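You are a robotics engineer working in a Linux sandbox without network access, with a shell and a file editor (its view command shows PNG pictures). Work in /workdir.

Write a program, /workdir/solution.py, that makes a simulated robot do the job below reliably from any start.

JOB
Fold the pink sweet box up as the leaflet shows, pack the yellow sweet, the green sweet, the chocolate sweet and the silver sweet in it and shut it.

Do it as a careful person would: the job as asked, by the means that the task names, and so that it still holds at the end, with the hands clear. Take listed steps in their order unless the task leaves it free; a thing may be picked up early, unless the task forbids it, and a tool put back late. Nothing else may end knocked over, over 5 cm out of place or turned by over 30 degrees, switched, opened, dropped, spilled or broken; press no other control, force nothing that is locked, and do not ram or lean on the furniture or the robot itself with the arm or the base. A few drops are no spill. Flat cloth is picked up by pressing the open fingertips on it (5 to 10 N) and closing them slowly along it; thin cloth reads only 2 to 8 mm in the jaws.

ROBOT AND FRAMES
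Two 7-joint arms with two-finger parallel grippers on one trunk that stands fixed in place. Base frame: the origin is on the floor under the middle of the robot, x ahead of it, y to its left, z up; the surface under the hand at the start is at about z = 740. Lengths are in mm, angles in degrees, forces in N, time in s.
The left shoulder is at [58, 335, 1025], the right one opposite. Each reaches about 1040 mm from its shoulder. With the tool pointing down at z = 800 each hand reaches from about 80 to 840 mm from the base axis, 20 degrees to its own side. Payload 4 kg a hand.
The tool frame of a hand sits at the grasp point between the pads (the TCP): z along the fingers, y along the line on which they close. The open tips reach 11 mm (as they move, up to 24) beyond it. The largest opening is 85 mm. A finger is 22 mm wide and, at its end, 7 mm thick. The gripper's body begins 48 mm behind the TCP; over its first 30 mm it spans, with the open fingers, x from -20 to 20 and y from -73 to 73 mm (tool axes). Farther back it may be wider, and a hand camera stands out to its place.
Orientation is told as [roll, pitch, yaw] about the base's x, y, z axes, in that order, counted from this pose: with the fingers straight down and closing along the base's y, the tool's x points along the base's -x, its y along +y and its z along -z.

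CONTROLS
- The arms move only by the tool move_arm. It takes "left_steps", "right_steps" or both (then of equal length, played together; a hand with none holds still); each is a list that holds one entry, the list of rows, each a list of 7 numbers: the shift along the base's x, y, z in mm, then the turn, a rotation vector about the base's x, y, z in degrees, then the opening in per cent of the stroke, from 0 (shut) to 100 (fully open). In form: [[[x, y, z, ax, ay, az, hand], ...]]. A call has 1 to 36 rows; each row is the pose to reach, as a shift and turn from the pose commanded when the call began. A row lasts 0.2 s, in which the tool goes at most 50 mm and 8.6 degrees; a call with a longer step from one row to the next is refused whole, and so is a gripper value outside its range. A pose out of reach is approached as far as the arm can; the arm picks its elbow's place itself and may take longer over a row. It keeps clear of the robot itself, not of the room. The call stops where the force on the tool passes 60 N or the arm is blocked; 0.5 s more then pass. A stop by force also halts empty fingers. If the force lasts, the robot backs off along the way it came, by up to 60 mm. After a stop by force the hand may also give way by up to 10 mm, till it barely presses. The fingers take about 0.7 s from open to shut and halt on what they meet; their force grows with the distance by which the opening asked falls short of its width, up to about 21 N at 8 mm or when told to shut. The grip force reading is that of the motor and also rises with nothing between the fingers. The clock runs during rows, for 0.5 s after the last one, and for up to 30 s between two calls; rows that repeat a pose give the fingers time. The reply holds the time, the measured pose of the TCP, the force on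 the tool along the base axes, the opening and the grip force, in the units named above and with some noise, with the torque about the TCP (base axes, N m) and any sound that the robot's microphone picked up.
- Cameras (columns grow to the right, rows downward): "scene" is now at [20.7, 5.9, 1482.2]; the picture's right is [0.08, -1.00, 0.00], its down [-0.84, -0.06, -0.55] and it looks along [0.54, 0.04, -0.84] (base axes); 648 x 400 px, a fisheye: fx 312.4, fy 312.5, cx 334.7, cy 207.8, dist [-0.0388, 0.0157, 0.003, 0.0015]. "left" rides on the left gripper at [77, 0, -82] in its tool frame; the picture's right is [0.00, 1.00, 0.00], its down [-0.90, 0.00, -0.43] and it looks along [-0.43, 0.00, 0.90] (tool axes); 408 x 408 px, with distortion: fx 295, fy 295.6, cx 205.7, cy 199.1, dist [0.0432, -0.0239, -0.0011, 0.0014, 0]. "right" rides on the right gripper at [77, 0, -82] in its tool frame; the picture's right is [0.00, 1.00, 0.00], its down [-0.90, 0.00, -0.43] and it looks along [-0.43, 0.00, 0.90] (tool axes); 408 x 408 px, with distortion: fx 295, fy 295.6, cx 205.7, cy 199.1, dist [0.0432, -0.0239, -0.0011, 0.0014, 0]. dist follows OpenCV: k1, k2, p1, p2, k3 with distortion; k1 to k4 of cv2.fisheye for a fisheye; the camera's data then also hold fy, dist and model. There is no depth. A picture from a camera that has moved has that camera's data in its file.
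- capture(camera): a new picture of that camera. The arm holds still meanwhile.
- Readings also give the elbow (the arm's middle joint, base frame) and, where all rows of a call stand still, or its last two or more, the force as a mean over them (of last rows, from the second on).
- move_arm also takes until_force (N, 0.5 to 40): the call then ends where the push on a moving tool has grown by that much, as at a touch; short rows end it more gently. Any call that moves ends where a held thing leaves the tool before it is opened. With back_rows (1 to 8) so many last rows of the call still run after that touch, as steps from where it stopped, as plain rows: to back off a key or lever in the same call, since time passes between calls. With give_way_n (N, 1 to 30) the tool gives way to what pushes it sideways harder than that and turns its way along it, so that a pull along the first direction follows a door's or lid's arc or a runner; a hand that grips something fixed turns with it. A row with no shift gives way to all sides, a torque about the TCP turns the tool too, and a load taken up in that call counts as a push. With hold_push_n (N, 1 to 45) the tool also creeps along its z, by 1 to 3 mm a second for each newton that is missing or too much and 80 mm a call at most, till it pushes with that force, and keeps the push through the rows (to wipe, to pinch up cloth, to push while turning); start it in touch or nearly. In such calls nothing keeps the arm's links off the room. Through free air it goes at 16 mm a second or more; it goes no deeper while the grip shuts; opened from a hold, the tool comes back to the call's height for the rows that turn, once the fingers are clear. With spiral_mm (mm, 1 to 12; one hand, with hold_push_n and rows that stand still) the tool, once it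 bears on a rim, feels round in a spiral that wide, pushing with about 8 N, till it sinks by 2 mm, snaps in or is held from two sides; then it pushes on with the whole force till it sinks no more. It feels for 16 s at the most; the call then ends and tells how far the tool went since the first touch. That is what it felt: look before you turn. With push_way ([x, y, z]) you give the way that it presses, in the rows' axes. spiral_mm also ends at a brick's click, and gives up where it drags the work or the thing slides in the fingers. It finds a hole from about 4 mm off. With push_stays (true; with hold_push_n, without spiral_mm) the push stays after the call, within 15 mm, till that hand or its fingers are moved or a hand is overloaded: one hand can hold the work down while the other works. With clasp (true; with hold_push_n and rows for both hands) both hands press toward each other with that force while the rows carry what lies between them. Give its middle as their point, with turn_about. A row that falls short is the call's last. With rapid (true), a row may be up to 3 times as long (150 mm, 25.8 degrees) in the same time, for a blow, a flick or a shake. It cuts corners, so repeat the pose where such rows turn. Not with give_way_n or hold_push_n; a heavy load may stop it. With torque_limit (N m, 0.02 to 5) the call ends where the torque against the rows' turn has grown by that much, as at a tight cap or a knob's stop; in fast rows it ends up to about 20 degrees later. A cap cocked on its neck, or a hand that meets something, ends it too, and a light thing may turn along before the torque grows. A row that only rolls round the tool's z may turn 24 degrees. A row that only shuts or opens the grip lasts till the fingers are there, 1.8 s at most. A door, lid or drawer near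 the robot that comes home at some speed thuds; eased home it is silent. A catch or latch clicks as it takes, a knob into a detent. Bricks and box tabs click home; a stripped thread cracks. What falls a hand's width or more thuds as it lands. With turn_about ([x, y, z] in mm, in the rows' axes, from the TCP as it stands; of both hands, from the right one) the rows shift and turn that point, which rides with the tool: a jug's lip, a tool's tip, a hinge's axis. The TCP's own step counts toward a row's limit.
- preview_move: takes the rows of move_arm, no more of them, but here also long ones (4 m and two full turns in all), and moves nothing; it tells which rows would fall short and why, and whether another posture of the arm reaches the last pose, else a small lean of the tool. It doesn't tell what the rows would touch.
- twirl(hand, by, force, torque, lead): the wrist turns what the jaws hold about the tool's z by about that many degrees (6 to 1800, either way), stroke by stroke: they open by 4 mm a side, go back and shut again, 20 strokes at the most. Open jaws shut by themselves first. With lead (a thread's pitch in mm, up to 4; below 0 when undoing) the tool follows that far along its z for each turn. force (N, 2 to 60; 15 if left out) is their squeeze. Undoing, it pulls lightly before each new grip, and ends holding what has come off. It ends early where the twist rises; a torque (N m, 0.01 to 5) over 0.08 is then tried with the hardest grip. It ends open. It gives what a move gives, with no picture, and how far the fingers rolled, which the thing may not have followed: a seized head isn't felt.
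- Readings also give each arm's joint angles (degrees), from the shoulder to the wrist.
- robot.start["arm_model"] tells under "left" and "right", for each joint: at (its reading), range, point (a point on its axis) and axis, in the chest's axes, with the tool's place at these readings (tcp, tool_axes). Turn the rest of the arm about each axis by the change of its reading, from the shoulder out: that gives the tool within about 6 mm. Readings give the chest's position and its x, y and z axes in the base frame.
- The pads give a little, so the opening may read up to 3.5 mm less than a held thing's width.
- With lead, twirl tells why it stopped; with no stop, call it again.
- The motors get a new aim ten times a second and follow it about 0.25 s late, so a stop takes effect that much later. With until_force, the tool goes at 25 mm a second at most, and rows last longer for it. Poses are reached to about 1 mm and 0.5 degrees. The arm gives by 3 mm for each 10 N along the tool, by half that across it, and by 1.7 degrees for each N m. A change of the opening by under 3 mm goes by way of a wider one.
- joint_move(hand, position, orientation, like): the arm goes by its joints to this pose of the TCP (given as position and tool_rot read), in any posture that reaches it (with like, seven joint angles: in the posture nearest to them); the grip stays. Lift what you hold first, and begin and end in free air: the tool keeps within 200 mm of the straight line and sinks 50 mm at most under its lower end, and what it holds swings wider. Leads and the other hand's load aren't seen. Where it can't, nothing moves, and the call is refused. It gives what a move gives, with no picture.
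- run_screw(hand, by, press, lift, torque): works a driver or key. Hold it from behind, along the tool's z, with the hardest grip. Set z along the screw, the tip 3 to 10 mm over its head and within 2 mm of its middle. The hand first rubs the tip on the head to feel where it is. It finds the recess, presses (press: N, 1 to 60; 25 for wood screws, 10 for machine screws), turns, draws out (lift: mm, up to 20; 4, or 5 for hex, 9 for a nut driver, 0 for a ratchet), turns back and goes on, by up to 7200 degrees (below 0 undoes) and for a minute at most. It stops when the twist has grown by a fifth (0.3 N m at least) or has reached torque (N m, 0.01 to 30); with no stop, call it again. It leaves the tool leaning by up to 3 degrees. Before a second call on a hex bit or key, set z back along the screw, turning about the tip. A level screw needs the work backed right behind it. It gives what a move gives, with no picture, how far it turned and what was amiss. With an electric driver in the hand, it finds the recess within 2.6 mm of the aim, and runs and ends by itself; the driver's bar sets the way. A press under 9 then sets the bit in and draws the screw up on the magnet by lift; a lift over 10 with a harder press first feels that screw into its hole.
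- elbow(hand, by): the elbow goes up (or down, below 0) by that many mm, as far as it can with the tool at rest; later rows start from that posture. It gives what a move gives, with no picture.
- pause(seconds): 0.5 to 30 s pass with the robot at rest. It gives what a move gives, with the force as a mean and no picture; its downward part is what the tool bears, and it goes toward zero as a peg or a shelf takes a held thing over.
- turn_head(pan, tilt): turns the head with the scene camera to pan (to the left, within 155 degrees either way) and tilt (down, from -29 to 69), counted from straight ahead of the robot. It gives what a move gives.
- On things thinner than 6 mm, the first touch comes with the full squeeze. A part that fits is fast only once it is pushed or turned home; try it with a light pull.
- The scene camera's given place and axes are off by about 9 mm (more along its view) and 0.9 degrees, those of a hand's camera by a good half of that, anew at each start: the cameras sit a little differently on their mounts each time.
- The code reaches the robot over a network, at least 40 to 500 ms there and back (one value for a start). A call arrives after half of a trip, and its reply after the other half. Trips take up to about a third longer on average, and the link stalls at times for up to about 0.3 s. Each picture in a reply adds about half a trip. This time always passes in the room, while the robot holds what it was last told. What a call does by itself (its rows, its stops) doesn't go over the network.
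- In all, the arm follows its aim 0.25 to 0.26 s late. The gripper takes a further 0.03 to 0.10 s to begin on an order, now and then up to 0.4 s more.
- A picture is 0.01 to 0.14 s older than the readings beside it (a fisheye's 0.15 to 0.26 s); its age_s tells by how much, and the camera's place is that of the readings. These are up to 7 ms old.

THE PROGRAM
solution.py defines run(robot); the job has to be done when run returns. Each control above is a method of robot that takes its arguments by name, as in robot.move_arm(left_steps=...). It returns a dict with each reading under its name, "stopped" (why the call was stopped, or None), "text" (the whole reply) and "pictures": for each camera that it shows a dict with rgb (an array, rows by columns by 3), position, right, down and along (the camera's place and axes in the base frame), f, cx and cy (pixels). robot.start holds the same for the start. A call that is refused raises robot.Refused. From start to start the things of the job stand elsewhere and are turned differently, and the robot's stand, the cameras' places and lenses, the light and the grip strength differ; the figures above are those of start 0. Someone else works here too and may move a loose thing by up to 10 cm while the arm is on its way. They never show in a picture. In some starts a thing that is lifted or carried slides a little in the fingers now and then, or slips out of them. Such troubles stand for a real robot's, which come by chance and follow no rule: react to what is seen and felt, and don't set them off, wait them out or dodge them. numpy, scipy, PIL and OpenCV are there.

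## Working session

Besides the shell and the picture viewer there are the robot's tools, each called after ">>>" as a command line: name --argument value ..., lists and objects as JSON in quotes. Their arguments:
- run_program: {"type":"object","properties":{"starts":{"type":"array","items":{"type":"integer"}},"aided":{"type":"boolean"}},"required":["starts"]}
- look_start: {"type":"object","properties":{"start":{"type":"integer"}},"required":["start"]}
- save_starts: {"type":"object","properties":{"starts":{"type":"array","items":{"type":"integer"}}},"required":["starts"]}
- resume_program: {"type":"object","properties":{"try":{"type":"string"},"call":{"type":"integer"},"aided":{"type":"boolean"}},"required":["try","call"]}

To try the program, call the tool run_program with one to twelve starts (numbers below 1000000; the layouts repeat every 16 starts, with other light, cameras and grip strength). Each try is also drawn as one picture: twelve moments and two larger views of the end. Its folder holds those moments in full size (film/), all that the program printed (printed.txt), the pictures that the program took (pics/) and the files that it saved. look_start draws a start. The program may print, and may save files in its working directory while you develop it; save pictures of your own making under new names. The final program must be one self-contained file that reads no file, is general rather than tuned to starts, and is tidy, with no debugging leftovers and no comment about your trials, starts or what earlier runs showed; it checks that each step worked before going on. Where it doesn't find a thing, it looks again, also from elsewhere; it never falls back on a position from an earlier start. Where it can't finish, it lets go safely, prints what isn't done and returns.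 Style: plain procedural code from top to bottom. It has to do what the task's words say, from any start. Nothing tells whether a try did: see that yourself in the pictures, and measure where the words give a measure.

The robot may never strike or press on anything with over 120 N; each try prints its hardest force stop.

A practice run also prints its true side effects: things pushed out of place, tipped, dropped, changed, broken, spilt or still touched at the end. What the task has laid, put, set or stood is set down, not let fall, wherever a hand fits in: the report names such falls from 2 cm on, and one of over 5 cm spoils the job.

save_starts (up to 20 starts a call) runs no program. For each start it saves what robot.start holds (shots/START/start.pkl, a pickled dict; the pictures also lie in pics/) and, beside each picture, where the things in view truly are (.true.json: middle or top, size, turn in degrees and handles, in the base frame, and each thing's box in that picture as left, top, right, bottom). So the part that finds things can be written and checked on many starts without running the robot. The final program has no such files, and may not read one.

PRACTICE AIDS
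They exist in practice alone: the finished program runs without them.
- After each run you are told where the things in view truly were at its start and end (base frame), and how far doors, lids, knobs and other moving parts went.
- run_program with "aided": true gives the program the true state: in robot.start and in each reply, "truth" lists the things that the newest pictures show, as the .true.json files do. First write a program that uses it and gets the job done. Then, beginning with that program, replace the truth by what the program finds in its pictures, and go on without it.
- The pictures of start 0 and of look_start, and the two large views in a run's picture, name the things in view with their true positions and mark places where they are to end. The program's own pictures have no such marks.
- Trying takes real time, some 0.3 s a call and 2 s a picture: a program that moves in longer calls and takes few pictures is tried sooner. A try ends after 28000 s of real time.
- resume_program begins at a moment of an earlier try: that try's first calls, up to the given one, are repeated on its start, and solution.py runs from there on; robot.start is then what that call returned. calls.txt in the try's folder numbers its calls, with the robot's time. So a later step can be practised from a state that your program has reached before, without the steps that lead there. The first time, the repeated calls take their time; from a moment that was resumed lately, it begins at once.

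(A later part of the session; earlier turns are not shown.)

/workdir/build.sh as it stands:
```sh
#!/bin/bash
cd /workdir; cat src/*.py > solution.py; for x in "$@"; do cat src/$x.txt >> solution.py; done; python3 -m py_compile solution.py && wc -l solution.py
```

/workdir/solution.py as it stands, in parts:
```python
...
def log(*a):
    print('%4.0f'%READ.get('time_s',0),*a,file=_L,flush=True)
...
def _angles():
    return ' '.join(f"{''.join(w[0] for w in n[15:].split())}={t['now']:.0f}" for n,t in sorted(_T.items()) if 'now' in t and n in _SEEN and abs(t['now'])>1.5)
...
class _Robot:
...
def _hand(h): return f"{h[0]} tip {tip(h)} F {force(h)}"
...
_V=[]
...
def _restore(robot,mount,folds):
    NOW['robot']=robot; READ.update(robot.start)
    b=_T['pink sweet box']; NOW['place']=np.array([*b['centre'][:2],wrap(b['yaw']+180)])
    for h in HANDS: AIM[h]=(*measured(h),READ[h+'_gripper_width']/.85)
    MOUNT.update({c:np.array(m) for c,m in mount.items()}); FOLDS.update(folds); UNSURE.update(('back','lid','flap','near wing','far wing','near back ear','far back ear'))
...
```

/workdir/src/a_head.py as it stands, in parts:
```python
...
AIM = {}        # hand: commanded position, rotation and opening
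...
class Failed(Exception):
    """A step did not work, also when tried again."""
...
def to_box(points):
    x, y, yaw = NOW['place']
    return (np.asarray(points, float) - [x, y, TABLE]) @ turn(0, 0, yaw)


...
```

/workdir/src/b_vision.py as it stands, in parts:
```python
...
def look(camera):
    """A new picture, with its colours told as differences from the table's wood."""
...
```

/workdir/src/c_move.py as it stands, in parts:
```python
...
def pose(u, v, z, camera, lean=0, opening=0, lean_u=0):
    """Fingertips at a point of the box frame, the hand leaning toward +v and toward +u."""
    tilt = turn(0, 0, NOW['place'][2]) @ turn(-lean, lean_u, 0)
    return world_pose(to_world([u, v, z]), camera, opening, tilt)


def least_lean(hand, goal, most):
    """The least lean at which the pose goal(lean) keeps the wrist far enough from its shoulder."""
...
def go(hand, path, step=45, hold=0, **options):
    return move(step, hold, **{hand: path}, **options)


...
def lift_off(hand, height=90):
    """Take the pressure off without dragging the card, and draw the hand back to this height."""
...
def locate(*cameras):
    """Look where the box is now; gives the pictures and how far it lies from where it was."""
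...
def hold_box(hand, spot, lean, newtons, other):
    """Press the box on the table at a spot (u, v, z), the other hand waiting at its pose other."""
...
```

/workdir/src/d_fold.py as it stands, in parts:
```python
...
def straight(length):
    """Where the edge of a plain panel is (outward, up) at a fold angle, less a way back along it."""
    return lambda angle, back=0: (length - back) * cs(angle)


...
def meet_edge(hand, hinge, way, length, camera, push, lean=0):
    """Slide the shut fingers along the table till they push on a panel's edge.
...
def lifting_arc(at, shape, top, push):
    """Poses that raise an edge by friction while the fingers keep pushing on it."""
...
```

>>> run_program --starts '[9,14,8]' --aided true

```text
start 9: the program ran to its end; ended at 256 s after 119 calls; force stops 0; side effects: none; picture: runs/071_start9/film.png
truly, at the start (base frame, mm): pink sweet box middle [350.0, -192.0, 741.0], turned -174.0 degrees; yellow sweet middle [457.0, 71.0, 753.0], turned 27.0 degrees; pink sweet box inside top [350.0, -194.0, 743.0], turned -174.0 degrees; green sweet middle [523.0, 105.0, 753.0], turned 27.0 degrees; chocolate sweet middle [423.0, 137.0, 753.0], turned 27.0 degrees; silver sweet middle [489.0, 171.0, 752.0], turned 27.0 degrees; pink sweet box left back ear middle [477.0, -282.0, 741.0], turned to 0.0 degrees (shut 90.0, open 0.0); pink sweet box left side middle [466.0, -180.0, 741.0], turned to 0.0 degrees (shut 90.0, open 0.0); sweet box leaflet middle [740.0, -198.0, 873.0], turned -83.0 degrees; pink sweet box left lid wing middle [477.0, -383.0, 741.0], turned to 0.0 degrees (shut 90.0, open 0.0); sweets tray middle [473.0, 121.0, 746.0], turned 27.0 degrees; pink sweet box back wall middle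 [361.0, -294.0, 741.0], turned to -0.0 degrees (shut 90.0, open 0.0); pink sweet box lid middle [371.0, -391.0, 741.0], turned to 0.0 degrees (shut 90.0, open 0.0); pink sweet box left front ear middle [456.0, -78.0, 741.0], turned to -0.0 degrees (shut 90.0, open 0.0); pink sweet box lid flap middle [380.0, -483.0, 741.0], turned to 0.0 degrees (shut 90.0, open 0.0); pink sweet box front wall middle [339.0, -91.0, 741.0], turned to -0.0 degrees (shut 90.0, open 0.0)
truly, at the end (base frame, mm): pink sweet box middle [365.0, -211.0, 741.0], turned 179.0 degrees; yellow sweet middle [457.0, 71.0, 753.0], turned 27.0 degrees; pink sweet box inside top [365.0, -213.0, 743.0], turned 179.0 degrees; green sweet middle [523.0, 105.0, 753.0], turned 27.0 degrees; chocolate sweet middle [423.0, 137.0, 753.0], turned 27.0 degrees; silver sweet middle [489.0, 171.0, 752.0], turned 27.0 degrees; pink sweet box wall top middle [366.0, -138.0, 793.0], turned to 87.4 degrees (shut 90.0, open 0.0); pink sweet box back wall middle [364.0, -314.0, 742.0], turned to 0.1 degrees (shut 90.0, open 0.0); pink sweet box lid middle [363.0, -411.0, 742.0], turned to -0.1 degrees (shut 90.0, open 0.0); pink sweet box left back ear middle [474.0, -308.0, 767.0], turned to -38.9 degrees (shut 90.0, open 0.0); pink sweet box right back ear middle [255.0, -306.0, 767.0], turned to -38.5 degrees (shut 90.0, open 0.0); pink sweet box inner wall middle [366.0, -142.0, 768.0], turned to 91.8 degrees (shut 90.0, open 0.0); pink sweet box front wall middle [366.0, -134.0, 767.0], turned to 89.4 degrees (shut 90.0, open 0.0); pink sweet box right front ear middle [304.0, -137.0, 767.0], turned to 89.6 degrees (shut 90.0, open 0.0); pink sweet box left front ear middle [429.0, -138.0, 767.0], turned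 to 89.6 degrees (shut 90.0, open 0.0); pink sweet box left lid wing middle [470.0, -415.0, 742.0], turned to -0.0 degrees (shut 90.0, open 0.0)
truly, parts that move: pink sweet box left back ear turns from 90 (shut) to 0 (open) degrees: 0 at the start, -78.8 to 0.1 on the way, -38.9 at the end; pink sweet box left side turns from 90 (shut) to 0 (open) degrees: 0 at the start, 0 to 161.5 on the way, 89.6 at the end; pink sweet box left lid wing turns from 90 (shut) to 0 (open) degrees: 0 at the start, 0 to 0 on the way, -0 at the end; pink sweet box back wall turns from 90 (shut) to 0 (open) degrees: -0 at the start, -0 to 0.3 on the way, 0.1 at the end; pink sweet box lid turns from 90 (shut) to 0 (open) degrees: 0 at the start, -0.3 to 0 on the way, -0.1 at the end; pink sweet box left front ear turns from 90 (shut) to 0 (open) degrees: -0 at the start, -78.8 to 147.6 on the way, 89.6 at the end; pink sweet box lid flap turns from 90 (shut) to 0 (open) degrees: 0 at the start, 0 to 0 on the way, 0 at the end; pink sweet box front wall turns from 90 (shut) to 0 (open) degrees: -0 at the start, -0 to 90.5 on the way, 89.4 at the end
Stopped, as stop after fold_front. Not done: folding it up, packing the sweets, shutting the lid.

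start 14: the program ran to its end; ended at 229 s after 121 calls; force stops 0; side effects: none; picture: runs/071_start14/film.png
truly, at the start (base frame, mm): pink sweet box middle [447.0, -134.0, 741.0], turned 142.0 degrees; yellow sweet middle [468.0, 250.0, 753.0], turned 100.0 degrees; pink sweet box inside top [446.0, -136.0, 743.0], turned 142.0 degrees; green sweet middle [455.0, 323.0, 753.0], turned 100.0 degrees; chocolate sweet middle [395.0, 237.0, 753.0], turned 100.0 degrees; silver sweet middle [382.0, 310.0, 752.0], turned 100.0 degrees; pink sweet box left side middle [539.0, -206.0, 741.0], turned to -0.0 degrees (shut 90.0, open 0.0); pink sweet box left front ear middle [602.0, -125.0, 741.0], turned to -0.0 degrees (shut 90.0, open 0.0); pink sweet box front wall middle [509.0, -53.0, 741.0], turned to -0.0 degrees (shut 90.0, open 0.0); pink sweet box wall top middle [527.0, -30.0, 741.0], turned to -0.0 degrees (shut 90.0, open 0.0); pink sweet box inner wall middle [544.0, -8.0, 741.0], turned to -0.0 degrees (shut 90.0, open 0.0); sweets tray middle [425.0, 280.0, 746.0], turned 100.0 degrees; pink sweet box left back ear middle [477.0, -286.0, 741.0], turned to 0.0 degrees (shut 90.0, open 0.0); pink sweet box back wall middle [384.0, -216.0, 741.0], turned to -0.0 degrees (shut 90.0, open 0.0); sweet box leaflet middle [782.0, -148.0, 873.0], turned -77.0 degrees; pink sweet box right side middle [354.0, -63.0, 741.0], turned to 0.0 degrees (shut 90.0, open 0.0)
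truly, at the end (base frame, mm): pink sweet box middle [451.0, -147.0, 741.0], turned 179.0 degrees; yellow sweet middle [468.0, 250.0, 753.0], turned 100.0 degrees; pink sweet box inside top [451.0, -149.0, 743.0], turned 179.0 degrees; green sweet middle [455.0, 323.0, 753.0], turned 100.0 degrees; chocolate sweet middle [395.0, 237.0, 753.0], turned 100.0 degrees; silver sweet middle [382.0, 310.0, 752.0], turned 100.0 degrees; pink sweet box wall top middle [452.0, -74.0, 793.0], turned to 85.8 degrees (shut 90.0, open 0.0); pink sweet box back wall middle [450.0, -249.0, 742.0], turned to 0.2 degrees (shut 90.0, open 0.0); pink sweet box lid middle [449.0, -346.0, 742.0], turned to -0.2 degrees (shut 90.0, open 0.0); pink sweet box left back ear middle [559.0, -244.0, 767.0], turned to -38.4 degrees (shut 90.0, open 0.0); pink sweet box right back ear middle [341.0, -242.0, 767.0], turned to -38.2 degrees (shut 90.0, open 0.0); pink sweet box inner wall middle [452.0, -77.0, 768.0], turned to 93.4 degrees (shut 90.0, open 0.0); pink sweet box front wall middle [452.0, -70.0, 767.0], turned to 89.4 degrees (shut 90.0, open 0.0); pink sweet box right front ear middle [389.0, -73.0, 767.0], turned to 89.6 degrees (shut 90.0, open 0.0); pink sweet box left front ear middle [514.0, -74.0, 767.0], turned to 89.6 degrees (shut 90.0, open 0.0); pink sweet box left lid wing middle [555.0, -351.0, 742.0], turned to -0.0 degrees (shut 90.0, open 0.0)
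truly, parts that move: pink sweet box left side turns from 90 (shut) to 0 (open) degrees: -0 at the start, -0 to 161.5 on the way, 89.3 at the end; pink sweet box left front ear turns from 90 (shut) to 0 (open) degrees: -0 at the start, -78.9 to 145.7 on the way, 89.6 at the end; pink sweet box front wall turns from 90 (shut) to 0 (open) degrees: -0 at the start, -0 to 90.5 on the way, 89.4 at the end; pink sweet box wall top turns from 90 (shut) to 0 (open) degrees: -0 at the start, -0 to 133.5 on the way, 85.8 at the end; pink sweet box inner wall turns from 90 (shut) to 0 (open) degrees: -0 at the start, -0.3 to 109.5 on the way, 93.4 at the end; pink sweet box left back ear turns from 90 (shut) to 0 (open) degrees: 0 at the start, -78.9 to 0 on the way, -38.4 at the end; pink sweet box back wall turns from 90 (shut) to 0 (open) degrees: -0 at the start, -0 to 0.3 on the way, 0.2 at the end; pink sweet box right side turns from 90 (shut) to 0 (open) degrees: 0 at the start, 0 to 161.4 on the way, 89.5 at the end
Stopped, as stop after fold_front. Not done: folding it up, packing the sweets, shutting the lid.

start 8: the program ran to its end; ended at 264 s after 138 calls; force stops 0; side effects: none; picture: runs/071_start8/film.png
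truly, at the start (base frame, mm): pink sweet box middle [397.0, 12.0, 741.0], turned -163.0 degrees; yellow sweet middle [576.0, 314.0, 753.0], turned 146.0 degrees; pink sweet box inside top [398.0, 10.0, 743.0], turned -163.0 degrees; green sweet middle [514.0, 355.0, 753.0], turned 146.0 degrees; chocolate sweet middle [535.0, 253.0, 753.0], turned 146.0 degrees; silver sweet middle [473.0, 294.0, 752.0], turned 146.0 degrees; pink sweet box front wall middle [367.0, 109.0, 741.0], turned to -0.0 degrees (shut 90.0, open 0.0); pink sweet box right side middle [285.0, -23.0, 741.0], turned to 0.0 degrees (shut 90.0, open 0.0); pink sweet box back wall middle [427.0, -86.0, 741.0], turned to -0.0 degrees (shut 90.0, open 0.0); pink sweet box wall top middle [358.0, 137.0, 741.0], turned to -0.0 degrees (shut 90.0, open 0.0); pink sweet box right front ear middle [255.0, 75.0, 741.0], turned to -0.0 degrees (shut 90.0, open 0.0); pink sweet box left side middle [509.0, 46.0, 741.0], turned to 0.0 degrees (shut 90.0, open 0.0); pink sweet box inner wall middle [350.0, 164.0, 741.0], turned to -0.0 degrees (shut 90.0, open 0.0); pink sweet box right back ear middle [315.0, -120.0, 741.0], turned to 0.0 degrees (shut 90.0, open 0.0); pink sweet box left front ear middle [479.0, 144.0, 741.0], turned to -0.0 degrees (shut 90.0, open 0.0); pink sweet box left back ear middle [539.0, -51.0, 741.0], turned to 0.0 degrees (shut 90.0, open 0.0)
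truly, at the end (base frame, mm): pink sweet box middle [399.0, -175.0, 741.0], turned 179.0 degrees; yellow sweet middle [576.0, 314.0, 753.0], turned 146.0 degrees; pink sweet box inside top [399.0, -177.0, 743.0], turned 179.0 degrees; green sweet middle [514.0, 355.0, 753.0], turned 146.0 degrees; chocolate sweet middle [535.0, 253.0, 753.0], turned 146.0 degrees; silver sweet middle [473.0, 294.0, 752.0], turned 146.0 degrees; pink sweet box back wall middle [397.0, -277.0, 742.0], turned to 0.0 degrees (shut 90.0, open 0.0); pink sweet box right back ear middle [287.0, -269.0, 766.0], turned to -38.0 degrees (shut 90.0, open 0.0); pink sweet box left back ear middle [509.0, -272.0, 766.0], turned to -38.4 degrees (shut 90.0, open 0.0); pink sweet box lid middle [396.0, -374.0, 742.0], turned to -0.0 degrees (shut 90.0, open 0.0); pink sweet box right side middle [305.0, -174.0, 767.0], turned to 86.0 degrees (shut 90.0, open 0.0); pink sweet box left side middle [492.0, -176.0, 767.0], turned to 86.0 degrees (shut 90.0, open 0.0); pink sweet box right lid wing middle [290.0, -376.0, 742.0], turned to 0.0 degrees (shut 90.0, open 0.0); pink sweet box inner wall middle [400.0, -92.0, 794.0], turned to 66.5 degrees (shut 90.0, open 0.0); pink sweet box right front ear middle [335.0, -98.0, 769.0], turned to 84.0 degrees (shut 90.0, open 0.0); pink sweet box left front ear middle [464.0, -99.0, 769.0], turned to 84.0 degrees (shut 90.0, open 0.0)
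truly, parts that move: pink sweet box front wall turns from 90 (shut) to 0 (open) degrees: -0 at the start, -0 to 90.6 on the way, 51 at the end; pink sweet box right side turns from 90 (shut) to 0 (open) degrees: 0 at the start, 0 to 161.3 on the way, 86 at the end; pink sweet box back wall turns from 90 (shut) to 0 (open) degrees: -0 at the start, -0 to 0.3 on the way, 0 at the end; pink sweet box wall top turns from 90 (shut) to 0 (open) degrees: -0 at the start, -0 to 134 on the way, 49.2 at the end; pink sweet box right front ear turns from 90 (shut) to 0 (open) degrees: -0 at the start, -78.9 to 147.8 on the way, 84 at the end; pink sweet box left side turns from 90 (shut) to 0 (open) degrees: 0 at the start, 0 to 161.5 on the way, 86 at the end; pink sweet box inner wall turns from 90 (shut) to 0 (open) degrees: -0 at the start, -0 to 132.5 on the way, 66.5 at the end; pink sweet box right back ear turns from 90 (shut) to 0 (open) degrees: 0 at the start, -78.8 to 0.1 on the way, -38 at the end
Stopped, as the front wall did not lock. Not done: folding it up, packing the sweets, shutting the lid.
```

```bash
cd /workdir; for s in 9 14 8; do echo "--- $s"; grep -A60 "inspect front 22" runs/071_start$s/log.txt | grep -v -E 'FAILED|File|^ {4}[a-z]|^Failed|raise|\^' | sed -E 's/ (l|r)(be)=-?[0-9]+//g; s/ (rfe|rs)=[0-9]+//g; s/\[0\.[0-9]+, [^]]*\]//; s/ +/ /g; s/\[ /[/g' | cut -c1-150; done
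```

```text
--- 9
 213 inspect front 22 err [-0.2 0.1 0.1] fw=26 lfe=78 ls=83 wt=72
 218 . 100 l tip [2.7 92.2 26.5] F [-0.1 0.4 -0.1] w85.0 fw=26 lfe=78 ls=83 wt=72 
 222 . 101 l tip [0.5 41.6 59. ] F [0.6 3.9 -2. ] w85.0 fw=88 lfe=96 ls=83 wt=65 
 228 . 102 l tip [0.1 64.7 14.9] F [1. 4.6 2.4] w26.8 fw=90 iw=59 lfe=90 ls=90 wt=96 
 230 . 103 l tip [-0.1 63.8 12.3] F [-1.7 1.5 2.6] w28.6 fw=89 iw=58 lfe=90 ls=90 wt=96 
 231 . 104 l tip [1. 63.8 11.4] F [-0.6 1. 2.7] w28.6 fw=89 iw=58 lfe=90 ls=90 wt=97 
 232 . 105 l tip [0.6 73.1 11.5] F [-1.7 5.1 4.2] w9.5 fw=90 iw=109 lfe=90 ls=90 wt=71 
 234 . 106 l tip [0.7 73.3 11.5] F [-0.8 -1.5 -6.7] w9.0 fw=90 iw=108 lfe=90 ls=90 wt=72 
 234 ! call 107 move_arm ['heard: click, click']
 238 inspect front 90 err [-4.6 1.5 1.2] fw=90 iw=96 ls=90 wt=83
 250 == fold_front call 116 j7 {'left': 153.2, 'right': 39.3, 'el': 223.6} fw=89 iw=92 ls=90 wt=87
<run_path>.Failed: stop after fold_front

 255 END fw=89 iw=92 wt=87 [-3.6 1.5 1.2]
--- 14
 192 inspect front 22 err [-0.2 2. 0.1] fw=24 iw=2 ls=82 wt=71
 197 . 102 l tip [-0.1 90.8 26.2] F [0.9 0.2 -0.6] w85.4 fw=24 iw=2 ls=82 wt=71 
 201 . 103 l tip [-0.1 41.2 60.4] F [-0.4 4.3 0.7] w85.4 fw=85 iw=2 ls=82 wt=66 
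 201 ! call 104 move_arm ['stopped in row 21 (left hand): the held thing left the tool; the commanded pose is now the measured one']
 206 . 104 l tip [-1.1 64. 14.3] F [1.2 -1.1 0.9] w27.1 fw=88 iw=87 ls=90 wt=71 
 207 . 105 l tip [0.1 63.9 10.7] F [0.6 -1.3 0.5] w28.6 fw=88 iw=84 ls=90 wt=74 
 208 . 106 l tip [0.1 64. 10.7] F [1. -1.3 0.6] w28.6 fw=88 iw=84 ls=90 wt=74 
 210 . 107 l tip [-0.1 71.4 10.3] F [-0.6 2.6 2.3] w9.6 fw=90 iw=110 ls=89 wt=71 
 211 . 108 l tip [-0.1 71.4 10.3] F [2. -4.9 -4.8] w9.6 fw=90 iw=110 ls=89 wt=71 
 211 ! call 109 move_arm ['heard: click, click']
 215 inspect front 90 err [-3.6 2.5 0.9] fw=90 iw=99 ls=89 wt=80
 224 == fold_front call 118 j7 {'left': 157.9, 'right': 61.4, 'el': 334.8} fw=89 iw=93 ls=89 wt=86
<run_path>.Failed: stop after fold_front

 229 END fw=89 iw=93 wt=86 [-3.6 2.5 0.9]
--- 8
 191 inspect front 22 err [0. 1.5 0.1] fw=23 iw=3 lfe=76 ls=82 wt=71
 196 . 103 l tip [0. 91.6 26.3] F [1.3 0.3 1.2] w85.3 fw=23 iw=3 lfe=76 ls=82 wt=71 
 200 . 104 l tip [1.5 42.4 59.4] F [-1. 4.3 1.9] w85.3 fw=84 iw=3 lfe=92 ls=82 wt=67 
 205 . 105 l tip [1.5 60.1 14.3] F [2.3 -7.1 0.1] w32.8 fw=91 iw=132 lfe=94 ls=92 wt=11 
 205 ! call 106 move_arm ['stopped in row 3 (left hand): the held thing left the tool; the commanded pose is now the measured one']
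 206 . 106 l tip [0.1 64.1 13. ] F [0.4 -1.2 0. ] w27.4 fw=88 iw=99 lfe=90 ls=90 wt=59 
 207 . 107 l tip [0.3 64.5 11.2] F [0.6 -0.5 -0.1] w28.4 fw=88 iw=94 lfe=90 ls=89 wt=65 
 208 . 108 l tip [-0.1 71.6 9.5] F [-0.5 3. 0.3] w9.1 fw=90 iw=110 lfe=90 ls=89 wt=70 
 209 . 109 l tip [-0.2 71.7 9.5] F [-0.2 -4.4 -5.9] w9.1 fw=90 iw=111 lfe=90 ls=89 wt=70 
 214 inspect front 50 err [-3.2 1.8 0.9] fw=49 iw=67 lfe=84 ls=86 wt=49
 218 . 114 l tip [-0.2 80.7 43.3] F [-1.4 0.3 0.8] w85.3 fw=49 iw=67 lfe=84 ls=86 wt=49 
 221 . 115 l tip [0.8 39.8 58.5] F [-0.9 3.1 1.4] w85.3 fw=88 iw=64 lfe=89 ls=85 wt=46 
 226 . 116 l tip [0.4 63.7 12.6] F [-1. 1.9 0.6] w25.7 fw=89 iw=98 lfe=90 ls=87 wt=62 
 228 . 117 l tip [0.2 63.4 10.8] F [-0.1 -0.9 -0.2] w27.7 fw=88 iw=94 lfe=89 ls=87 wt=64 
 229 . 118 l tip [0.2 63.4 10.9] F [0.2 -1.2 0.3] w27.7 fw=88 iw=94 lfe=89 ls=87 wt=64 
 230 . 119 l tip [0.3 71.5 10.1] F [-0.6 3. 0. ] w9.4 fw=90 iw=111 lfe=90 ls=88 wt=69 
 232 . 120 l tip [0. 71.6 10.2] F [1.8 -4. -9.3] w9.4 fw=90 iw=111 lfe=90 ls=88 wt=69 
 236 inspect front 50 err [-2.4 1.8 0.9] fw=50 iw=67 lfe=84 ls=86 wt=49
 241 . 125 l tip [0.6 80.5 43.7] F [0.5 -0.9 0. ] w85.4 fw=50 iw=67 lfe=84 ls=86 wt=49 
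 244 . 126 l tip [0.1 39.6 59.1] F [-0.1 2.7 0.1] w85.4 fw=88 iw=64 lfe=90 ls=85 wt=46 
 244 ! call 127 move_arm ['stopped in row 21 (left hand): the held thing left the tool; the commanded pose is now the measured one']
 250 . 127 l tip [0.3 63.5 13.4] F [0.4 -0.1 0.9] w28.2 fw=89 iw=97 lfe=90 ls=87 wt=60 
 251 . 128 l tip [0.2 63.4 10.9] F [0.2 0.9 1. ] w27.5 fw=89 iw=96 lfe=90 ls=87 wt=62 
 252 . 129 l tip [0. 63.5 10.9] F [1.1 -0.9 0.1] w27.5 fw=89 iw=96 lfe=90 ls=87 wt=62 
 253 . 130 l tip [-0.1 71.9 9.7] F [1.1 3.3 -0.8] w9.1 fw=90 iw=111 lfe=90 ls=88 wt=69 
 254 . 131 l tip [-0.5 72.1 9.8] F [3.1 -4.1 -10.5] w9.1 fw=90 iw=111 lfe=90 ls=88 wt=69 
 259 inspect front 50 err [-2.5 2.1 1.1] fw=51 iw=67 lfe=84 ls=86 wt=49
<run_path>.Failed: the front wall did not lock

 264 END iw=66 lfe=84 ls=86 [-1.5 6.1 1.1]
```

```bash
cd /workdir; cat > src/x5.txt <<'E'
def run(robot):
    robot=_Robot(robot); _restore(robot,{},{}); _V.append(1)
    AIM['left']=(*AIM['left'][:2],33)
    go('left', pose(0, 69, 11, 0), hold=3)
    go('left', pose(0, 72, 11, 0), hold=1)
    for z in (9,7,5,3,1):
        go('left', pose(0, 72, z, 0), hold=1)
    for w in (6,10,13,16,19,25,45):
        go('left', pose(0, 72, 5, 0, 0, w), hold=2)
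E
./build.sh debug x5
```

```text
1208 solution.py
```

>>> resume_program --try "071_start8" --call 107 --aided true

```text
start 8: the program ran to its end; ended at 223 s after 14 calls; force stops 0; side effects: sweet box is still touched; picture: runs/072_start8/film.png
truly, at the start (base frame, mm): pink sweet box middle [397.0, 12.0, 741.0], turned -163.0 degrees; yellow sweet middle [576.0, 314.0, 753.0], turned 146.0 degrees; pink sweet box inside top [398.0, 10.0, 743.0], turned -163.0 degrees; green sweet middle [514.0, 355.0, 753.0], turned 146.0 degrees; chocolate sweet middle [535.0, 253.0, 753.0], turned 146.0 degrees; silver sweet middle [473.0, 294.0, 752.0], turned 146.0 degrees; pink sweet box front wall middle [367.0, 109.0, 741.0], turned to -0.0 degrees (shut 90.0, open 0.0); pink sweet box right side middle [285.0, -23.0, 741.0], turned to 0.0 degrees (shut 90.0, open 0.0); pink sweet box back wall middle [427.0, -86.0, 741.0], turned to -0.0 degrees (shut 90.0, open 0.0); pink sweet box wall top middle [358.0, 137.0, 741.0], turned to -0.0 degrees (shut 90.0, open 0.0); pink sweet box right front ear middle [255.0, 75.0, 741.0], turned to -0.0 degrees (shut 90.0, open 0.0); pink sweet box left side middle [509.0, 46.0, 741.0], turned to 0.0 degrees (shut 90.0, open 0.0); pink sweet box inner wall middle [350.0, 164.0, 741.0], turned to -0.0 degrees (shut 90.0, open 0.0); pink sweet box right back ear middle [315.0, -120.0, 741.0], turned to 0.0 degrees (shut 90.0, open 0.0); pink sweet box left front ear middle [479.0, 144.0, 741.0], turned to -0.0 degrees (shut 90.0, open 0.0); pink sweet box left back ear middle [539.0, -51.0, 741.0], turned to 0.0 degrees (shut 90.0, open 0.0)
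truly, at the end (base frame, mm): pink sweet box middle [401.0, -171.0, 741.0], turned 179.0 degrees; yellow sweet middle [576.0, 314.0, 753.0], turned 146.0 degrees; pink sweet box inside top [401.0, -172.0, 743.0], turned 179.0 degrees; green sweet middle [514.0, 355.0, 753.0], turned 146.0 degrees; chocolate sweet middle [535.0, 253.0, 753.0], turned 146.0 degrees; silver sweet middle [473.0, 294.0, 752.0], turned 146.0 degrees; pink sweet box inner wall middle [402.0, -101.0, 768.0], turned to 97.1 degrees (shut 90.0, open 0.0); pink sweet box front wall middle [402.0, -94.0, 767.0], turned to 89.5 degrees (shut 90.0, open 0.0); pink sweet box wall top middle [402.0, -97.0, 793.0], turned to 82.1 degrees (shut 90.0, open 0.0); pink sweet box left front ear middle [465.0, -98.0, 768.0], turned to 89.6 degrees (shut 90.0, open 0.0); pink sweet box right front ear middle [339.0, -96.0, 768.0], turned to 89.6 degrees (shut 90.0, open 0.0); pink sweet box back wall middle [399.0, -273.0, 741.0], turned to 0.3 degrees (shut 90.0, open 0.0); pink sweet box left side middle [493.0, -172.0, 767.0], turned to 88.8 degrees (shut 90.0, open 0.0); pink sweet box right side middle [309.0, -169.0, 767.0], turned to 88.8 degrees (shut 90.0, open 0.0); pink sweet box left back ear middle [509.0, -268.0, 766.0], turned to -38.2 degrees (shut 90.0, open 0.0); pink sweet box right back ear middle [289.0, -264.0, 766.0], turned to -38.3 degrees (shut 90.0, open 0.0)
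truly, parts that move: pink sweet box front wall turns from 90 (shut) to 0 (open) degrees: -0 at the start, -0 to 90.3 on the way, 89.5 at the end; pink sweet box right side turns from 90 (shut) to 0 (open) degrees: 0 at the start, 0 to 161.4 on the way, 88.8 at the end; pink sweet box back wall turns from 90 (shut) to 0 (open) degrees: -0 at the start, -0 to 0.3 on the way, 0.3 at the end; pink sweet box wall top turns from 90 (shut) to 0 (open) degrees: -0 at the start, -0 to 132.4 on the way, 82.1 at the end; pink sweet box right front ear turns from 90 (shut) to 0 (open) degrees: -0 at the start, -78.9 to 147 on the way, 89.6 at the end; pink sweet box left side turns from 90 (shut) to 0 (open) degrees: 0 at the start, 0 to 161.4 on the way, 88.8 at the end; pink sweet box inner wall turns from 90 (shut) to 0 (open) degrees: -0 at the start, -0 to 109.2 on the way, 97.1 at the end; pink sweet box right back ear turns from 90 (shut) to 0 (open) degrees: 0 at the start, -78.8 to 0.1 on the way, -38.3 at the end
```

```bash
cd /workdir; cat > tmp/v.sh <<'E'
#!/bin/bash
# v.sh RUN_start pattern n : verbose lines, shortened
grep -A${3:-60} -m1 "$2" /workdir/runs/$1/log.txt | grep -v -E 'FAILED|File|^ {4}[a-z]|^Failed|raise |\^|^$' | sed -E 's/ (l|r)(be)=-?[0-9]+//g; s/ (rfe|rs)=[0-9]+//g; s/\[0\.[0-9]+, [^]]*\]//; s/ +/ /g; s/\[ /[/g; s/; the commanded pose is now the measured one//' | cut -c1-${4:-150}
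E
chmod +x tmp/v.sh; tmp/v.sh 072_start8 "."
```

```text
 208 . 1 l tip [0.5 73.9 9.8] F [1.1 5.4 0.3] w9.4 fw=90 iw=109 lfe=90 ls=88 wt=71 
 209 . 2 l tip [0.5 73.9 9.8] F [0.8 2.1 -0.1] w9.4 fw=90 iw=109 lfe=90 ls=88 wt=71 
 210 . 3 l tip [0.5 73.9 9.8] F [0.6 5.1 2.7] w9.4 fw=90 iw=109 lfe=90 ls=88 wt=72 
 211 . 4 l tip [0.5 73.9 9.7] F [-0. 6.6 8.2] w9.4 fw=90 iw=108 lfe=90 ls=88 wt=72 
 212 . 5 l tip [0.5 73.8 9.7] F [-1.3 7.3 11.6] w9.4 fw=90 iw=108 lfe=90 ls=88 wt=72 
 213 . 6 l tip [0.5 73.8 9.6] F [-3.1 7.4 12.2] w9.4 fw=90 iw=108 lfe=90 ls=88 wt=72 
 214 . 7 l tip [0.5 73.8 9.6] F [-3.6 9.2 17.4] w9.4 fw=90 iw=107 lfe=90 ls=88 wt=73 
 215 . 8 l tip [0.6 73.7 9.5] F [-2.7 6.4 9.7] w9.4 fw=90 iw=106 lfe=90 ls=88 wt=74 
 215 ! call 9 move_arm ['heard: click, click']
 217 . 9 l tip [0.4 73.8 4.7] F [0.3 3.9 2. ] w9.5 fw=90 iw=98 lfe=90 ls=89 wt=82 
 218 . 10 l tip [0.7 72.6 4.8] F [1. 3.1 0.7] w11.4 fw=90 iw=97 lfe=90 ls=89 wt=82 
 220 . 11 l tip [0.4 71.6 4.6] F [0.3 2.2 0.9] w14.0 fw=90 iw=97 lfe=90 ls=89 wt=82 
 221 . 12 l tip [0.8 71.1 5.2] F [-0.7 0.3 0.1] w15.7 fw=90 iw=97 lfe=90 ls=89 wt=82 
 222 . 13 l tip [0.2 71.4 5. ] F [0.7 0.3 0. ] w21.0 fw=90 iw=97 lfe=90 ls=89 wt=82 
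 223 . 14 l tip [-0.2 71.5 4.8] F [-0.2 0.4 -0.7] w38.9 fw=90 iw=97 lfe=90 ls=89 wt=82 
```

```bash
cd /workdir
grep -h -E "edge \(-87.5|near wing" runs/064_start[0-3]/log.txt runs/069_start*/log.txt runs/070_start*/log.txt | sed -E 's/ +/ /g; s/\[0\.[0-9]+, [^]]*\]//; s/ (lbe|rbe|ls|rs|fw|iw|wt|lfe|rfe|llw)=[0-9]+//g' | paste - - | cut -c1-170; grep -c . runs/070_start12/log.txt; grep -B3 -A8 "inspect far wing" runs/070_start12/log.txt | cut -c1-150; ls runs/070_start12/pics | sed -n 50,90p | tr '\n' ' '
```

```text
 332 edge (-87.5, -225) off 0.5 r tip [-139.8 -226.6 0.2] F [-11.4 -2.5 0.6]	 347 inspect near wing 93  err [ 0.3 2.5 -0.4] rlw=93
 332 edge (-87.5, -225) off 2.2 r tip [-141.5 -226.4 0.1] F [-10.8 -2. 1.5]	 347 inspect near wing 93  err [-0.7 2.6 -0.6] rlw=94
 347 edge (-87.5, -225) off 0.1 r tip [-139.4 -226.9 1.5] F [-12.5 -4.4 1.1]	 362 inspect near wing 93  err [-2.1 3.7 -0.2] rlw=93
 336 edge (-87.5, -225) off -2.0 r tip [-137.3 -226.4 2.5] F [-13.6 -4. 1.9]	 350 inspect near wing 0  err [-0.4 1. -0.4] rlw=4
 356 edge (-87.5, -225) off -0.2 r tip [-139.1 -225.1 1.7] F [-13.3 -2. 1.3]	 371 inspect near wing 93  err [ 0.6 1. -0. ] rlw=91
 332 edge (-87.5, -225) off 2.5 r tip [-141.8 -224.5 0.2] F [-11. 2. 3.5]	 347 inspect near wing 93  err [-0.2 2.2 -0.3] rlw=92
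 315 edge (-87.5, -225) off -1.4 r tip [-137.9 -228.1 1.4] F [-12.3 -3.2 2.8]	 330 inspect near wing 93  err [-1. 1.4 0.5] rlw=93
 327 edge (-87.5, -225) off -0.8 r tip [-138.5 -225.8 3.1] F [-11.3 -0.6 0.1]	 342 inspect near wing 93  err [-0.4 0.9 0.3] rlw=93
 300 edge (-87.5, -225) off 0.5 r tip [-139.8 -225.1 1.2] F [-12.3 -1.5 1.8]	 314 inspect near wing 93  err [0.1 1.1 0.2] rlw=91
 328 edge (-87.5, -225) off 0.9 r tip [-140.2 -226. 1.7] F [-11.1 -2.8 -1. ]	 343 inspect near wing 93  err [-1.2 2.8 -0.5] rlw=92
 367 edge (-87.5, -225) off -0.3 r tip [-139. -228.5 3.5] F [-12.5 -3.4 -0.6]	 382 inspect near wing 93  err [-1.4 1.5 -0.2] rlw=93
 378 edge (-87.5, -225) off 1.1 r tip [-140.4 -225.1 1.5] F [-11.7 -2.6 0.3]	 394 inspect near wing 0  err [-0.5 3.2 -0.2]
 403 edge (-87.5, -225) off -2.4 r tip [-136.9 -226.7 1.5] F [-11. -0.9 1.7]	 419 inspect near wing 0  err [-1.4 3.3 -0.6]
 428 edge (-87.5, -225) off -1.2 r tip [-138.1 -226.1 2.4] F [-10.5 1.1 1.4]	 444 inspect near wing 0  err [-1.3 1.7 -0.1] rlw=8
 454 edge (-87.5, -225) off -1.1 r tip [-138.2 -225. 3.3] F [-12. -0. 1.7]	 470 inspect near wing 93  err [-1.5 1.8 0. ] rlw=91
 332 edge (-87.5, -225) off 0.8 r tip [-140.1 -225.9 1.2] F [-11.9 -1.3 3. ]	 347 inspect near wing 93  err [-0.6 2.4 0.2] rlw=94
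 299 edge (-87.5, -225) off -0.1 r tip [-139.2 -226.5 1.4] F [-11.9 -3.3 1.8]	 313 inspect near wing 93  err [-0. 3.3 -0.1] rlw=93
 362 edge (-87.5, -225) off 0.8 r tip [-140.1 -224.2 2.1] F [-10.3 -1.1 -0.4]	 378 inspect near wing 93  err [-2.3 0.3 0.1] rlw=94
 315 edge (-87.5, -225) off 0.0 r tip [-139.3 -226. 1.8] F [-12. -3.2 2.6]	 329 inspect near wing 93  err [-1.5 2.6 -0.3] rlw=91
93
 339   press True l tip [   0.3 -149.     7. ] F [-0.1  1.7 33.8]
 339  locate 157 ('left', 'right') moved 0.3 err [-0.5  0.6  0. ] mis [0.02, 0.0, 0.01]
 350   edge (87.5, -225) off -1.8 r tip [ 137.5 -225.4    0.3] F [12.7 -0.1  0.4]
 367   inspect far wing 93 [0.011, 0.023, 0.138, 0.185] err [-0.1  1.8 -0. ] lbe=80 llw=95 ls=89 rbe=84 rs=89 wt=88
 378   edge (-87.5, -225) off 1.1 r tip [-140.4 -225.1    1.5] F [-11.7  -2.6   0.3]
 394   inspect near wing 0 [0.276, 0.054, 0.029, 0.019] err [-0.5  3.2 -0.2] lbe=80 llw=95 ls=89 rbe=84 rs=89 wt=88
 403   edge (-87.5, -225) off -2.4 r tip [-136.9 -226.7    1.5] F [-11.   -0.9   1.7]
 419   inspect near wing 0 [0.255, 0.049, 0.026, 0.016] err [-1.4  3.3 -0.6] lbe=80 llw=95 ls=89 rbe=84 rs=89 wt=88
 428   edge (-87.5, -225) off -1.2 r tip [-138.1 -226.1    2.4] F [-10.5   1.1   1.4]
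 444   inspect near wing 0 [0.297, 0.054, 0.017, 0.016] err [-1.3  1.7 -0.1] lbe=80 llw=95 ls=89 rbe=84 rlw=8 rs=89 wt=88
 454   edge (-87.5, -225) off -1.1 r tip [-138.2 -225.     3.3] F [-12.   -0.    1.7]
 470   inspect near wing 93 [0.01, 0.184, 0.214, 0.208] err [-1.5  1.8  0. ] lbe=80 llw=95 ls=89 rbe=84 rlw=91 rs=89 wt=88
070_right.png 075_scene.json 075_scene.png 076_left.json 076_left.png 077_right.json 077_right.png 086_scene.json 086_scene.png 087_left.json 087_left.png 089_scene.json 089_scene.png 090_left.json 090_left.png 095_scene.json 095_scene.png 096_left.json 096_left.png 101_scene.json 101_scene.png 102_left.json 102_left.png 112_scene.json 112_scene.png 113_left.json 113_left.png 121_scene.json 121_scene.png 122_left.json 122_left.png 143_scene.json 143_scene.png 144_left.json 144_left.png 153_scene.json 153_scene.png 154_left.json 154_left.png 158_scene.json 158_scene.png 
```

```bash
cd /workdir; cat > src/x5.txt <<'E'
def fold_sides():
    hold_box('left', (0, -150, 2), 25, 35, (140, -250, 100, 0))
    s=-1
    lean = -least_lean('right', lambda a: pose(s * 148, -225, 3, 0, -a), 36); log('lean',lean)
    go('right', [pose(s * 50, -280, 100, 0, lean), pose(s * 146, -235, 80, 0, lean)])
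    look('right'); look('scene'); _V.append(1)
    at = meet_edge('right', (s * 87.5, -225), (s, 0), 40, 0, 12, lean)
    arc=lifting_arc(at, straight(40), 47, 12)
    for p in (arc[:2],arc[2:3],arc[3:4],arc[4:5],arc[5:7],arc[7:]): go('right', p); log('      cmd',to_box(AIM['right'][0]+24*AIM['right'][1][:,2]))
    raise Failed('x')
E
./build.sh debug x5
```

```text
1209 solution.py
```

>>> run_program --starts '[12,3]' --aided true

```text
start 12: the program ran to its end; ended at 113 s after 52 calls; force stops 0; side effects: none; picture: runs/073_start12/film.png
truly, at the start (base frame, mm): pink sweet box middle [471.0, -122.0, 741.0], turned -177.0 degrees; yellow sweet middle [637.0, 182.0, 753.0], turned 153.0 degrees; pink sweet box inside top [471.0, -124.0, 743.0], turned -177.0 degrees; green sweet middle [570.0, 215.0, 753.0], turned 153.0 degrees; chocolate sweet middle [603.0, 116.0, 753.0], turned 153.0 degrees; silver sweet middle [537.0, 149.0, 752.0], turned 153.0 degrees; pink sweet box back wall middle [476.0, -224.0, 741.0], turned to -0.0 degrees (shut 90.0, open 0.0); sweets tray middle [587.0, 165.0, 746.0], turned 153.0 degrees; pink sweet box left back ear middle [592.0, -218.0, 741.0], turned to 0.0 degrees (shut 90.0, open 0.0); pink sweet box lid middle [480.0, -321.0, 741.0], turned to 0.0 degrees (shut 90.0, open 0.0); pink sweet box left side middle [588.0, -117.0, 741.0], turned to 0.0 degrees (shut 90.0, open 0.0); pink sweet box left lid wing middle [587.0, -319.0, 741.0], turned to 0.0 degrees (shut 90.0, open 0.0); pink sweet box right back ear middle [359.0, -229.0, 741.0], turned to 0.0 degrees (shut 90.0, open 0.0); pink sweet box right side middle [354.0, -127.0, 741.0], turned to 0.0 degrees (shut 90.0, open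 0.0); pink sweet box right lid wing middle [374.0, -329.0, 741.0], turned to 0.0 degrees (shut 90.0, open 0.0); pink sweet box inner wall middle [463.0, 37.0, 741.0], turned to -0.0 degrees (shut 90.0, open 0.0)
truly, at the end (base frame, mm): pink sweet box middle [448.0, -124.0, 742.0], turned -179.0 degrees; yellow sweet middle [637.0, 182.0, 753.0], turned 153.0 degrees; pink sweet box inside top [448.0, -126.0, 743.0], turned -179.0 degrees; green sweet middle [570.0, 215.0, 753.0], turned 153.0 degrees; chocolate sweet middle [603.0, 116.0, 753.0], turned 153.0 degrees; silver sweet middle [537.0, 149.0, 752.0], turned 153.0 degrees; pink sweet box back wall middle [450.0, -226.0, 742.0], turned to -0.0 degrees (shut 90.0, open 0.0); pink sweet box lid middle [451.0, -323.0, 741.0], turned to 0.0 degrees (shut 90.0, open 0.0); pink sweet box right back ear middle [333.0, -228.0, 742.0], turned to 0.1 degrees (shut 90.0, open 0.0); pink sweet box right side middle [331.0, -126.0, 742.0], turned to 0.0 degrees (shut 90.0, open 0.0); pink sweet box right lid wing middle [346.0, -328.0, 747.0], turned to 15.1 degrees (shut 90.0, open 0.0); pink sweet box left side middle [565.0, -122.0, 742.0], turned to 0.1 degrees (shut 90.0, open 0.0); pink sweet box left lid wing middle [558.0, -325.0, 742.0], turned to 1.0 degrees (shut 90.0, open 0.0); pink sweet box lid flap middle [453.0, -416.0, 742.0], turned to 0.0 degrees (shut 90.0, open 0.0); pink sweet box front wall middle [447.0, -22.0, 742.0], turned to -0.0 degrees (shut 90.0, open 0.0); pink sweet box wall top middle [446.0, 7.0, 741.0], turned to 0.0 degrees (shut 90.0, open 0.0)
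truly, parts that move: pink sweet box back wall turns from 90 (shut) to 0 (open) degrees: -0 at the start, -0.2 to -0 on the way, -0 at the end; pink sweet box left back ear turns from 90 (shut) to 0 (open) degrees: 0 at the start, 0 to 0 on the way, 0 at the end; pink sweet box lid turns from 90 (shut) to 0 (open) degrees: 0 at the start, 0 to 0.2 on the way, 0 at the end; pink sweet box left side turns from 90 (shut) to 0 (open) degrees: 0 at the start, 0 to 0.1 on the way, 0.1 at the end; pink sweet box left lid wing turns from 90 (shut) to 0 (open) degrees: 0 at the start, 0 to 1 on the way, 1 at the end; pink sweet box right back ear turns from 90 (shut) to 0 (open) degrees: 0 at the start, 0 to 0.1 on the way, 0.1 at the end; pink sweet box right side turns from 90 (shut) to 0 (open) degrees: 0 at the start, 0 to 0 on the way, 0 at the end; pink sweet box right lid wing turns from 90 (shut) to 0 (open) degrees: 0 at the start, 0 to 39.9 on the way, 15.1 at the end
Stopped, as x. Not done: folding it up, packing the sweets, shutting the lid.

start 3: the program ran to its end; ended at 97 s after 51 calls; force stops 0; side effects: none; picture: runs/073_start3/film.png
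truly, at the start (base frame, mm): pink sweet box middle [504.0, -205.0, 741.0], turned 177.0 degrees; yellow sweet middle [373.0, 139.0, 753.0], turned -19.0 degrees; pink sweet box inside top [504.0, -207.0, 743.0], turned 177.0 degrees; green sweet middle [443.0, 115.0, 753.0], turned -19.0 degrees; chocolate sweet middle [397.0, 209.0, 753.0], turned -19.0 degrees; silver sweet middle [467.0, 185.0, 752.0], turned -19.0 degrees; sweets tray middle [420.0, 162.0, 746.0], turned -19.0 degrees; pink sweet box back wall middle [499.0, -307.0, 741.0], turned to -0.0 degrees (shut 90.0, open 0.0); pink sweet box right side middle [387.0, -199.0, 741.0], turned to 0.0 degrees (shut 90.0, open 0.0); pink sweet box front wall middle [510.0, -103.0, 741.0], turned to -0.0 degrees (shut 90.0, open 0.0); pink sweet box left side middle [621.0, -211.0, 741.0], turned to 0.0 degrees (shut 90.0, open 0.0); pink sweet box right back ear middle [382.0, -301.0, 741.0], turned to 0.0 degrees (shut 90.0, open 0.0); pink sweet box wall top middle [511.0, -74.0, 741.0], turned to -0.0 degrees (shut 90.0, open 0.0); pink sweet box left back ear middle [616.0, -313.0, 741.0], turned to 0.0 degrees (shut 90.0, open 0.0); pink sweet box right front ear middle [393.0, -97.0, 741.0], turned to -0.0 degrees (shut 90.0, open 0.0); pink sweet box inner wall middle [512.0, -46.0, 741.0], turned to -0.0 degrees (shut 90.0, open 0.0)
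truly, at the end (base frame, mm): pink sweet box middle [414.0, -154.0, 742.0], turned -177.0 degrees; yellow sweet middle [373.0, 139.0, 753.0], turned -19.0 degrees; pink sweet box inside top [414.0, -156.0, 743.0], turned -177.0 degrees; green sweet middle [443.0, 115.0, 753.0], turned -19.0 degrees; chocolate sweet middle [397.0, 209.0, 753.0], turned -19.0 degrees; silver sweet middle [467.0, 185.0, 752.0], turned -19.0 degrees; pink sweet box back wall middle [419.0, -256.0, 742.0], turned to -0.0 degrees (shut 90.0, open 0.0); pink sweet box lid middle [423.0, -353.0, 741.0], turned to 0.0 degrees (shut 90.0, open 0.0); pink sweet box right back ear middle [302.0, -261.0, 742.0], turned to 0.1 degrees (shut 90.0, open 0.0); pink sweet box right lid wing middle [318.0, -361.0, 747.0], turned to 17.5 degrees (shut 90.0, open 0.0); pink sweet box right side middle [297.0, -159.0, 742.0], turned to 0.1 degrees (shut 90.0, open 0.0); pink sweet box left side middle [531.0, -149.0, 742.0], turned to 0.1 degrees (shut 90.0, open 0.0); pink sweet box left lid wing middle [530.0, -351.0, 742.0], turned to 0.8 degrees (shut 90.0, open 0.0); pink sweet box lid flap middle [428.0, -445.0, 742.0], turned to 0.0 degrees (shut 90.0, open 0.0); pink sweet box front wall middle [410.0, -52.0, 742.0], turned to -0.0 degrees (shut 90.0, open 0.0); pink sweet box wall top middle [408.0, -23.0, 741.0], turned to -0.0 degrees (shut 90.0, open 0.0)
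truly, parts that move: pink sweet box back wall turns from 90 (shut) to 0 (open) degrees: -0 at the start, -0.2 to -0 on the way, -0 at the end; pink sweet box right side turns from 90 (shut) to 0 (open) degrees: 0 at the start, 0 to 0.1 on the way, 0.1 at the end; pink sweet box front wall turns from 90 (shut) to 0 (open) degrees: -0 at the start, -0 to -0 on the way, -0 at the end; pink sweet box left side turns from 90 (shut) to 0 (open) degrees: 0 at the start, 0 to 0.1 on the way, 0.1 at the end; pink sweet box right back ear turns from 90 (shut) to 0 (open) degrees: 0 at the start, 0 to 0.1 on the way, 0.1 at the end; pink sweet box wall top turns from 90 (shut) to 0 (open) degrees: -0 at the start, -0 to -0 on the way, -0 at the end; pink sweet box left back ear turns from 90 (shut) to 0 (open) degrees: 0 at the start, 0 to 0 on the way, 0 at the end; pink sweet box right front ear turns from 90 (shut) to 0 (open) degrees: -0 at the start, -0 to -0 on the way, -0 at the end
Stopped, as x. Not done: folding it up, packing the sweets, shutting the lid.
```

```bash
cd /workdir; tmp/v.sh 073_start12 "lean" 22;  tmp/v.sh 073_start3 "lean" 22; grep -E "home|locate" runs/073_start3/log.txt | cut -c1-130
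```

```text
 86 lean -10
 94 . 41 r tip [-148.5 -225.6 11.7] F [0.4 0.3 -0.1] w0.0 
 98 . 42 r tip [-141.2 -226.8 0.8] F [-14.4 -0. 6.3] w0.0 
 100 . 43 r tip [-141.1 -226.8 0.8] F [-12.6 -1.3 2.8] w0.0 
 100 edge (-87.5, -225) off 1.8 r tip [-141.1 -226.8 0.8] F [-12.6 -1.3 2.8]
 101 . 44 r tip [-140.8 -226.9 2.1] F [-12.7 -2.6 0.6] w0.0 rlw=2 
 101 cmd [-132.5 -226.5 4.9]
 102 . 45 r tip [-140.2 -226.9 4.9] F [-12.2 -3.9 0.2] w0.0 rlw=6 
 102 cmd [-132.1 -226.5 7.8]
 103 . 46 r tip [-139.5 -226.9 7.7] F [-11.6 -3.4 -0.7] w0.0 rlw=10 
 103 cmd [-131.2 -226.6 11.7]
 104 . 47 r tip [-138.8 -227. 11.6] F [-12.3 -3.4 -1.2] w0.0 rlw=15 
 104 cmd [-130.2 -226.6 15.2]
 106 . 48 r tip [-136. -227.1 18.9] F [-13.4 -4.6 0.5] w0.0 rlw=25 
 106 cmd [-127.4 -226.4 21.6]
 107 . 49 r tip [-129.6 -226.6 29. ] F [-11.6 -0.5 4.7] w0.0 rlw=40 
 107 cmd [-121.5 -226.1 29.7]
 76 lean -16
 82 . 41 r tip [-146.7 -227. 11.6] F [-0.6 -0.5 -1.1] w0.1 
 86 . 42 r tip [-140. -226.4 1.4] F [-13.2 -4.7 1.1] w0.1 
 86 edge (-87.5, -225) off 0.7 r tip [-140. -226.4 1.4] F [-13.2 -4.7 1.1]
 87 . 43 r tip [-139.7 -226.2 5.3] F [-9.7 -3.1 -0.8] w0.1 rlw=6 
 87 cmd [-132.7 -227.5 5. ]
 87 . 44 r tip [-138.9 -226.2 8.3] F [-10.7 -2.5 -1.1] w0.1 rlw=10 
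 87 cmd [-132.3 -227.6 7.8]
 88 . 45 r tip [-138.4 -226.3 11.5] F [-10. 0. -1.6] w0.1 rlw=14 
 88 cmd [-131.5 -227.6 11.7]
 89 . 46 r tip [-136.9 -226.4 15.4] F [-10.7 -0.6 -0.4] w0.1 rlw=20 
 89 cmd [-130.4 -227.6 15.3]
 90 . 47 r tip [-134.3 -226.5 21.2] F [-11.4 -3.4 1.6] w0.1 rlw=28 
 90 cmd [-127.6 -227.4 21.7]
 91 . 48 r tip [-127.7 -226.3 30.7] F [-10.9 -4. 5.8] w0.1 rlw=44 
 91 cmd [-121.4 -227. 29.9]
<run_path>.Failed: x
  46 survey [ 505.4 -204.6   -3. ] err [1.4 0.4 0. ] home [ 425. -170.    0.] {'left': [-0.5, -1.1, 3.1, 0.4, -0.3, 0.5], 'right':
  53  locate 20 ('left', 'right') moved 1.0 err [1.8 0.3 0.2] mis [0.01, 0.01, 0.0]
  66  locate 28 ('left', 'right') moved 2.9 err [1.8 0.2 0.4] mis [0.02, 0.01, 0.0]
  70  locate 31 ('left',) moved 1.6 err [ 2.4 -0.3  0. ] mis [0.02, 0.03]
  76  locate 37 ('left', 'right') moved 0.8 err [2.4 0.2 0.2] mis [0.02, 0.0, 0.02]
```

```bash
cd /workdir; cat > src/x5.txt <<'E'
def fold_sides():
    s=-1
    for k in range(3):
        hold_box('left', (0, -150, 2), 25, 35, (140, -250, 100, 0))
        lean = -least_lean('right', lambda a: pose(s * 148, -225, 3, 0, -a), 36); log('lean',lean)
        go('right', [pose(s * 50, -280, 100, 0, lean), pose(s * 146, -235, 80, 0, lean)])
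        for i in range(6):
            locate('right')
            at = meet_edge('right', (s * 87.5, -225), (s, 0), 40, 0, 12, lean)
            go('right', lifting_arc(at, straight(40), 10, 12)+[at(*straight(40)(10),-12,1)]); log('   lifted',_hand('right'),_angles())
            go('right', [at(50,8),at(50,80)],15)
        go('right', [pose(s * 50, -280, 100, 0, lean)]); lift_off('left',110)
    raise Failed('x')
E
./build.sh debug x5
```

```text
1212 solution.py
```

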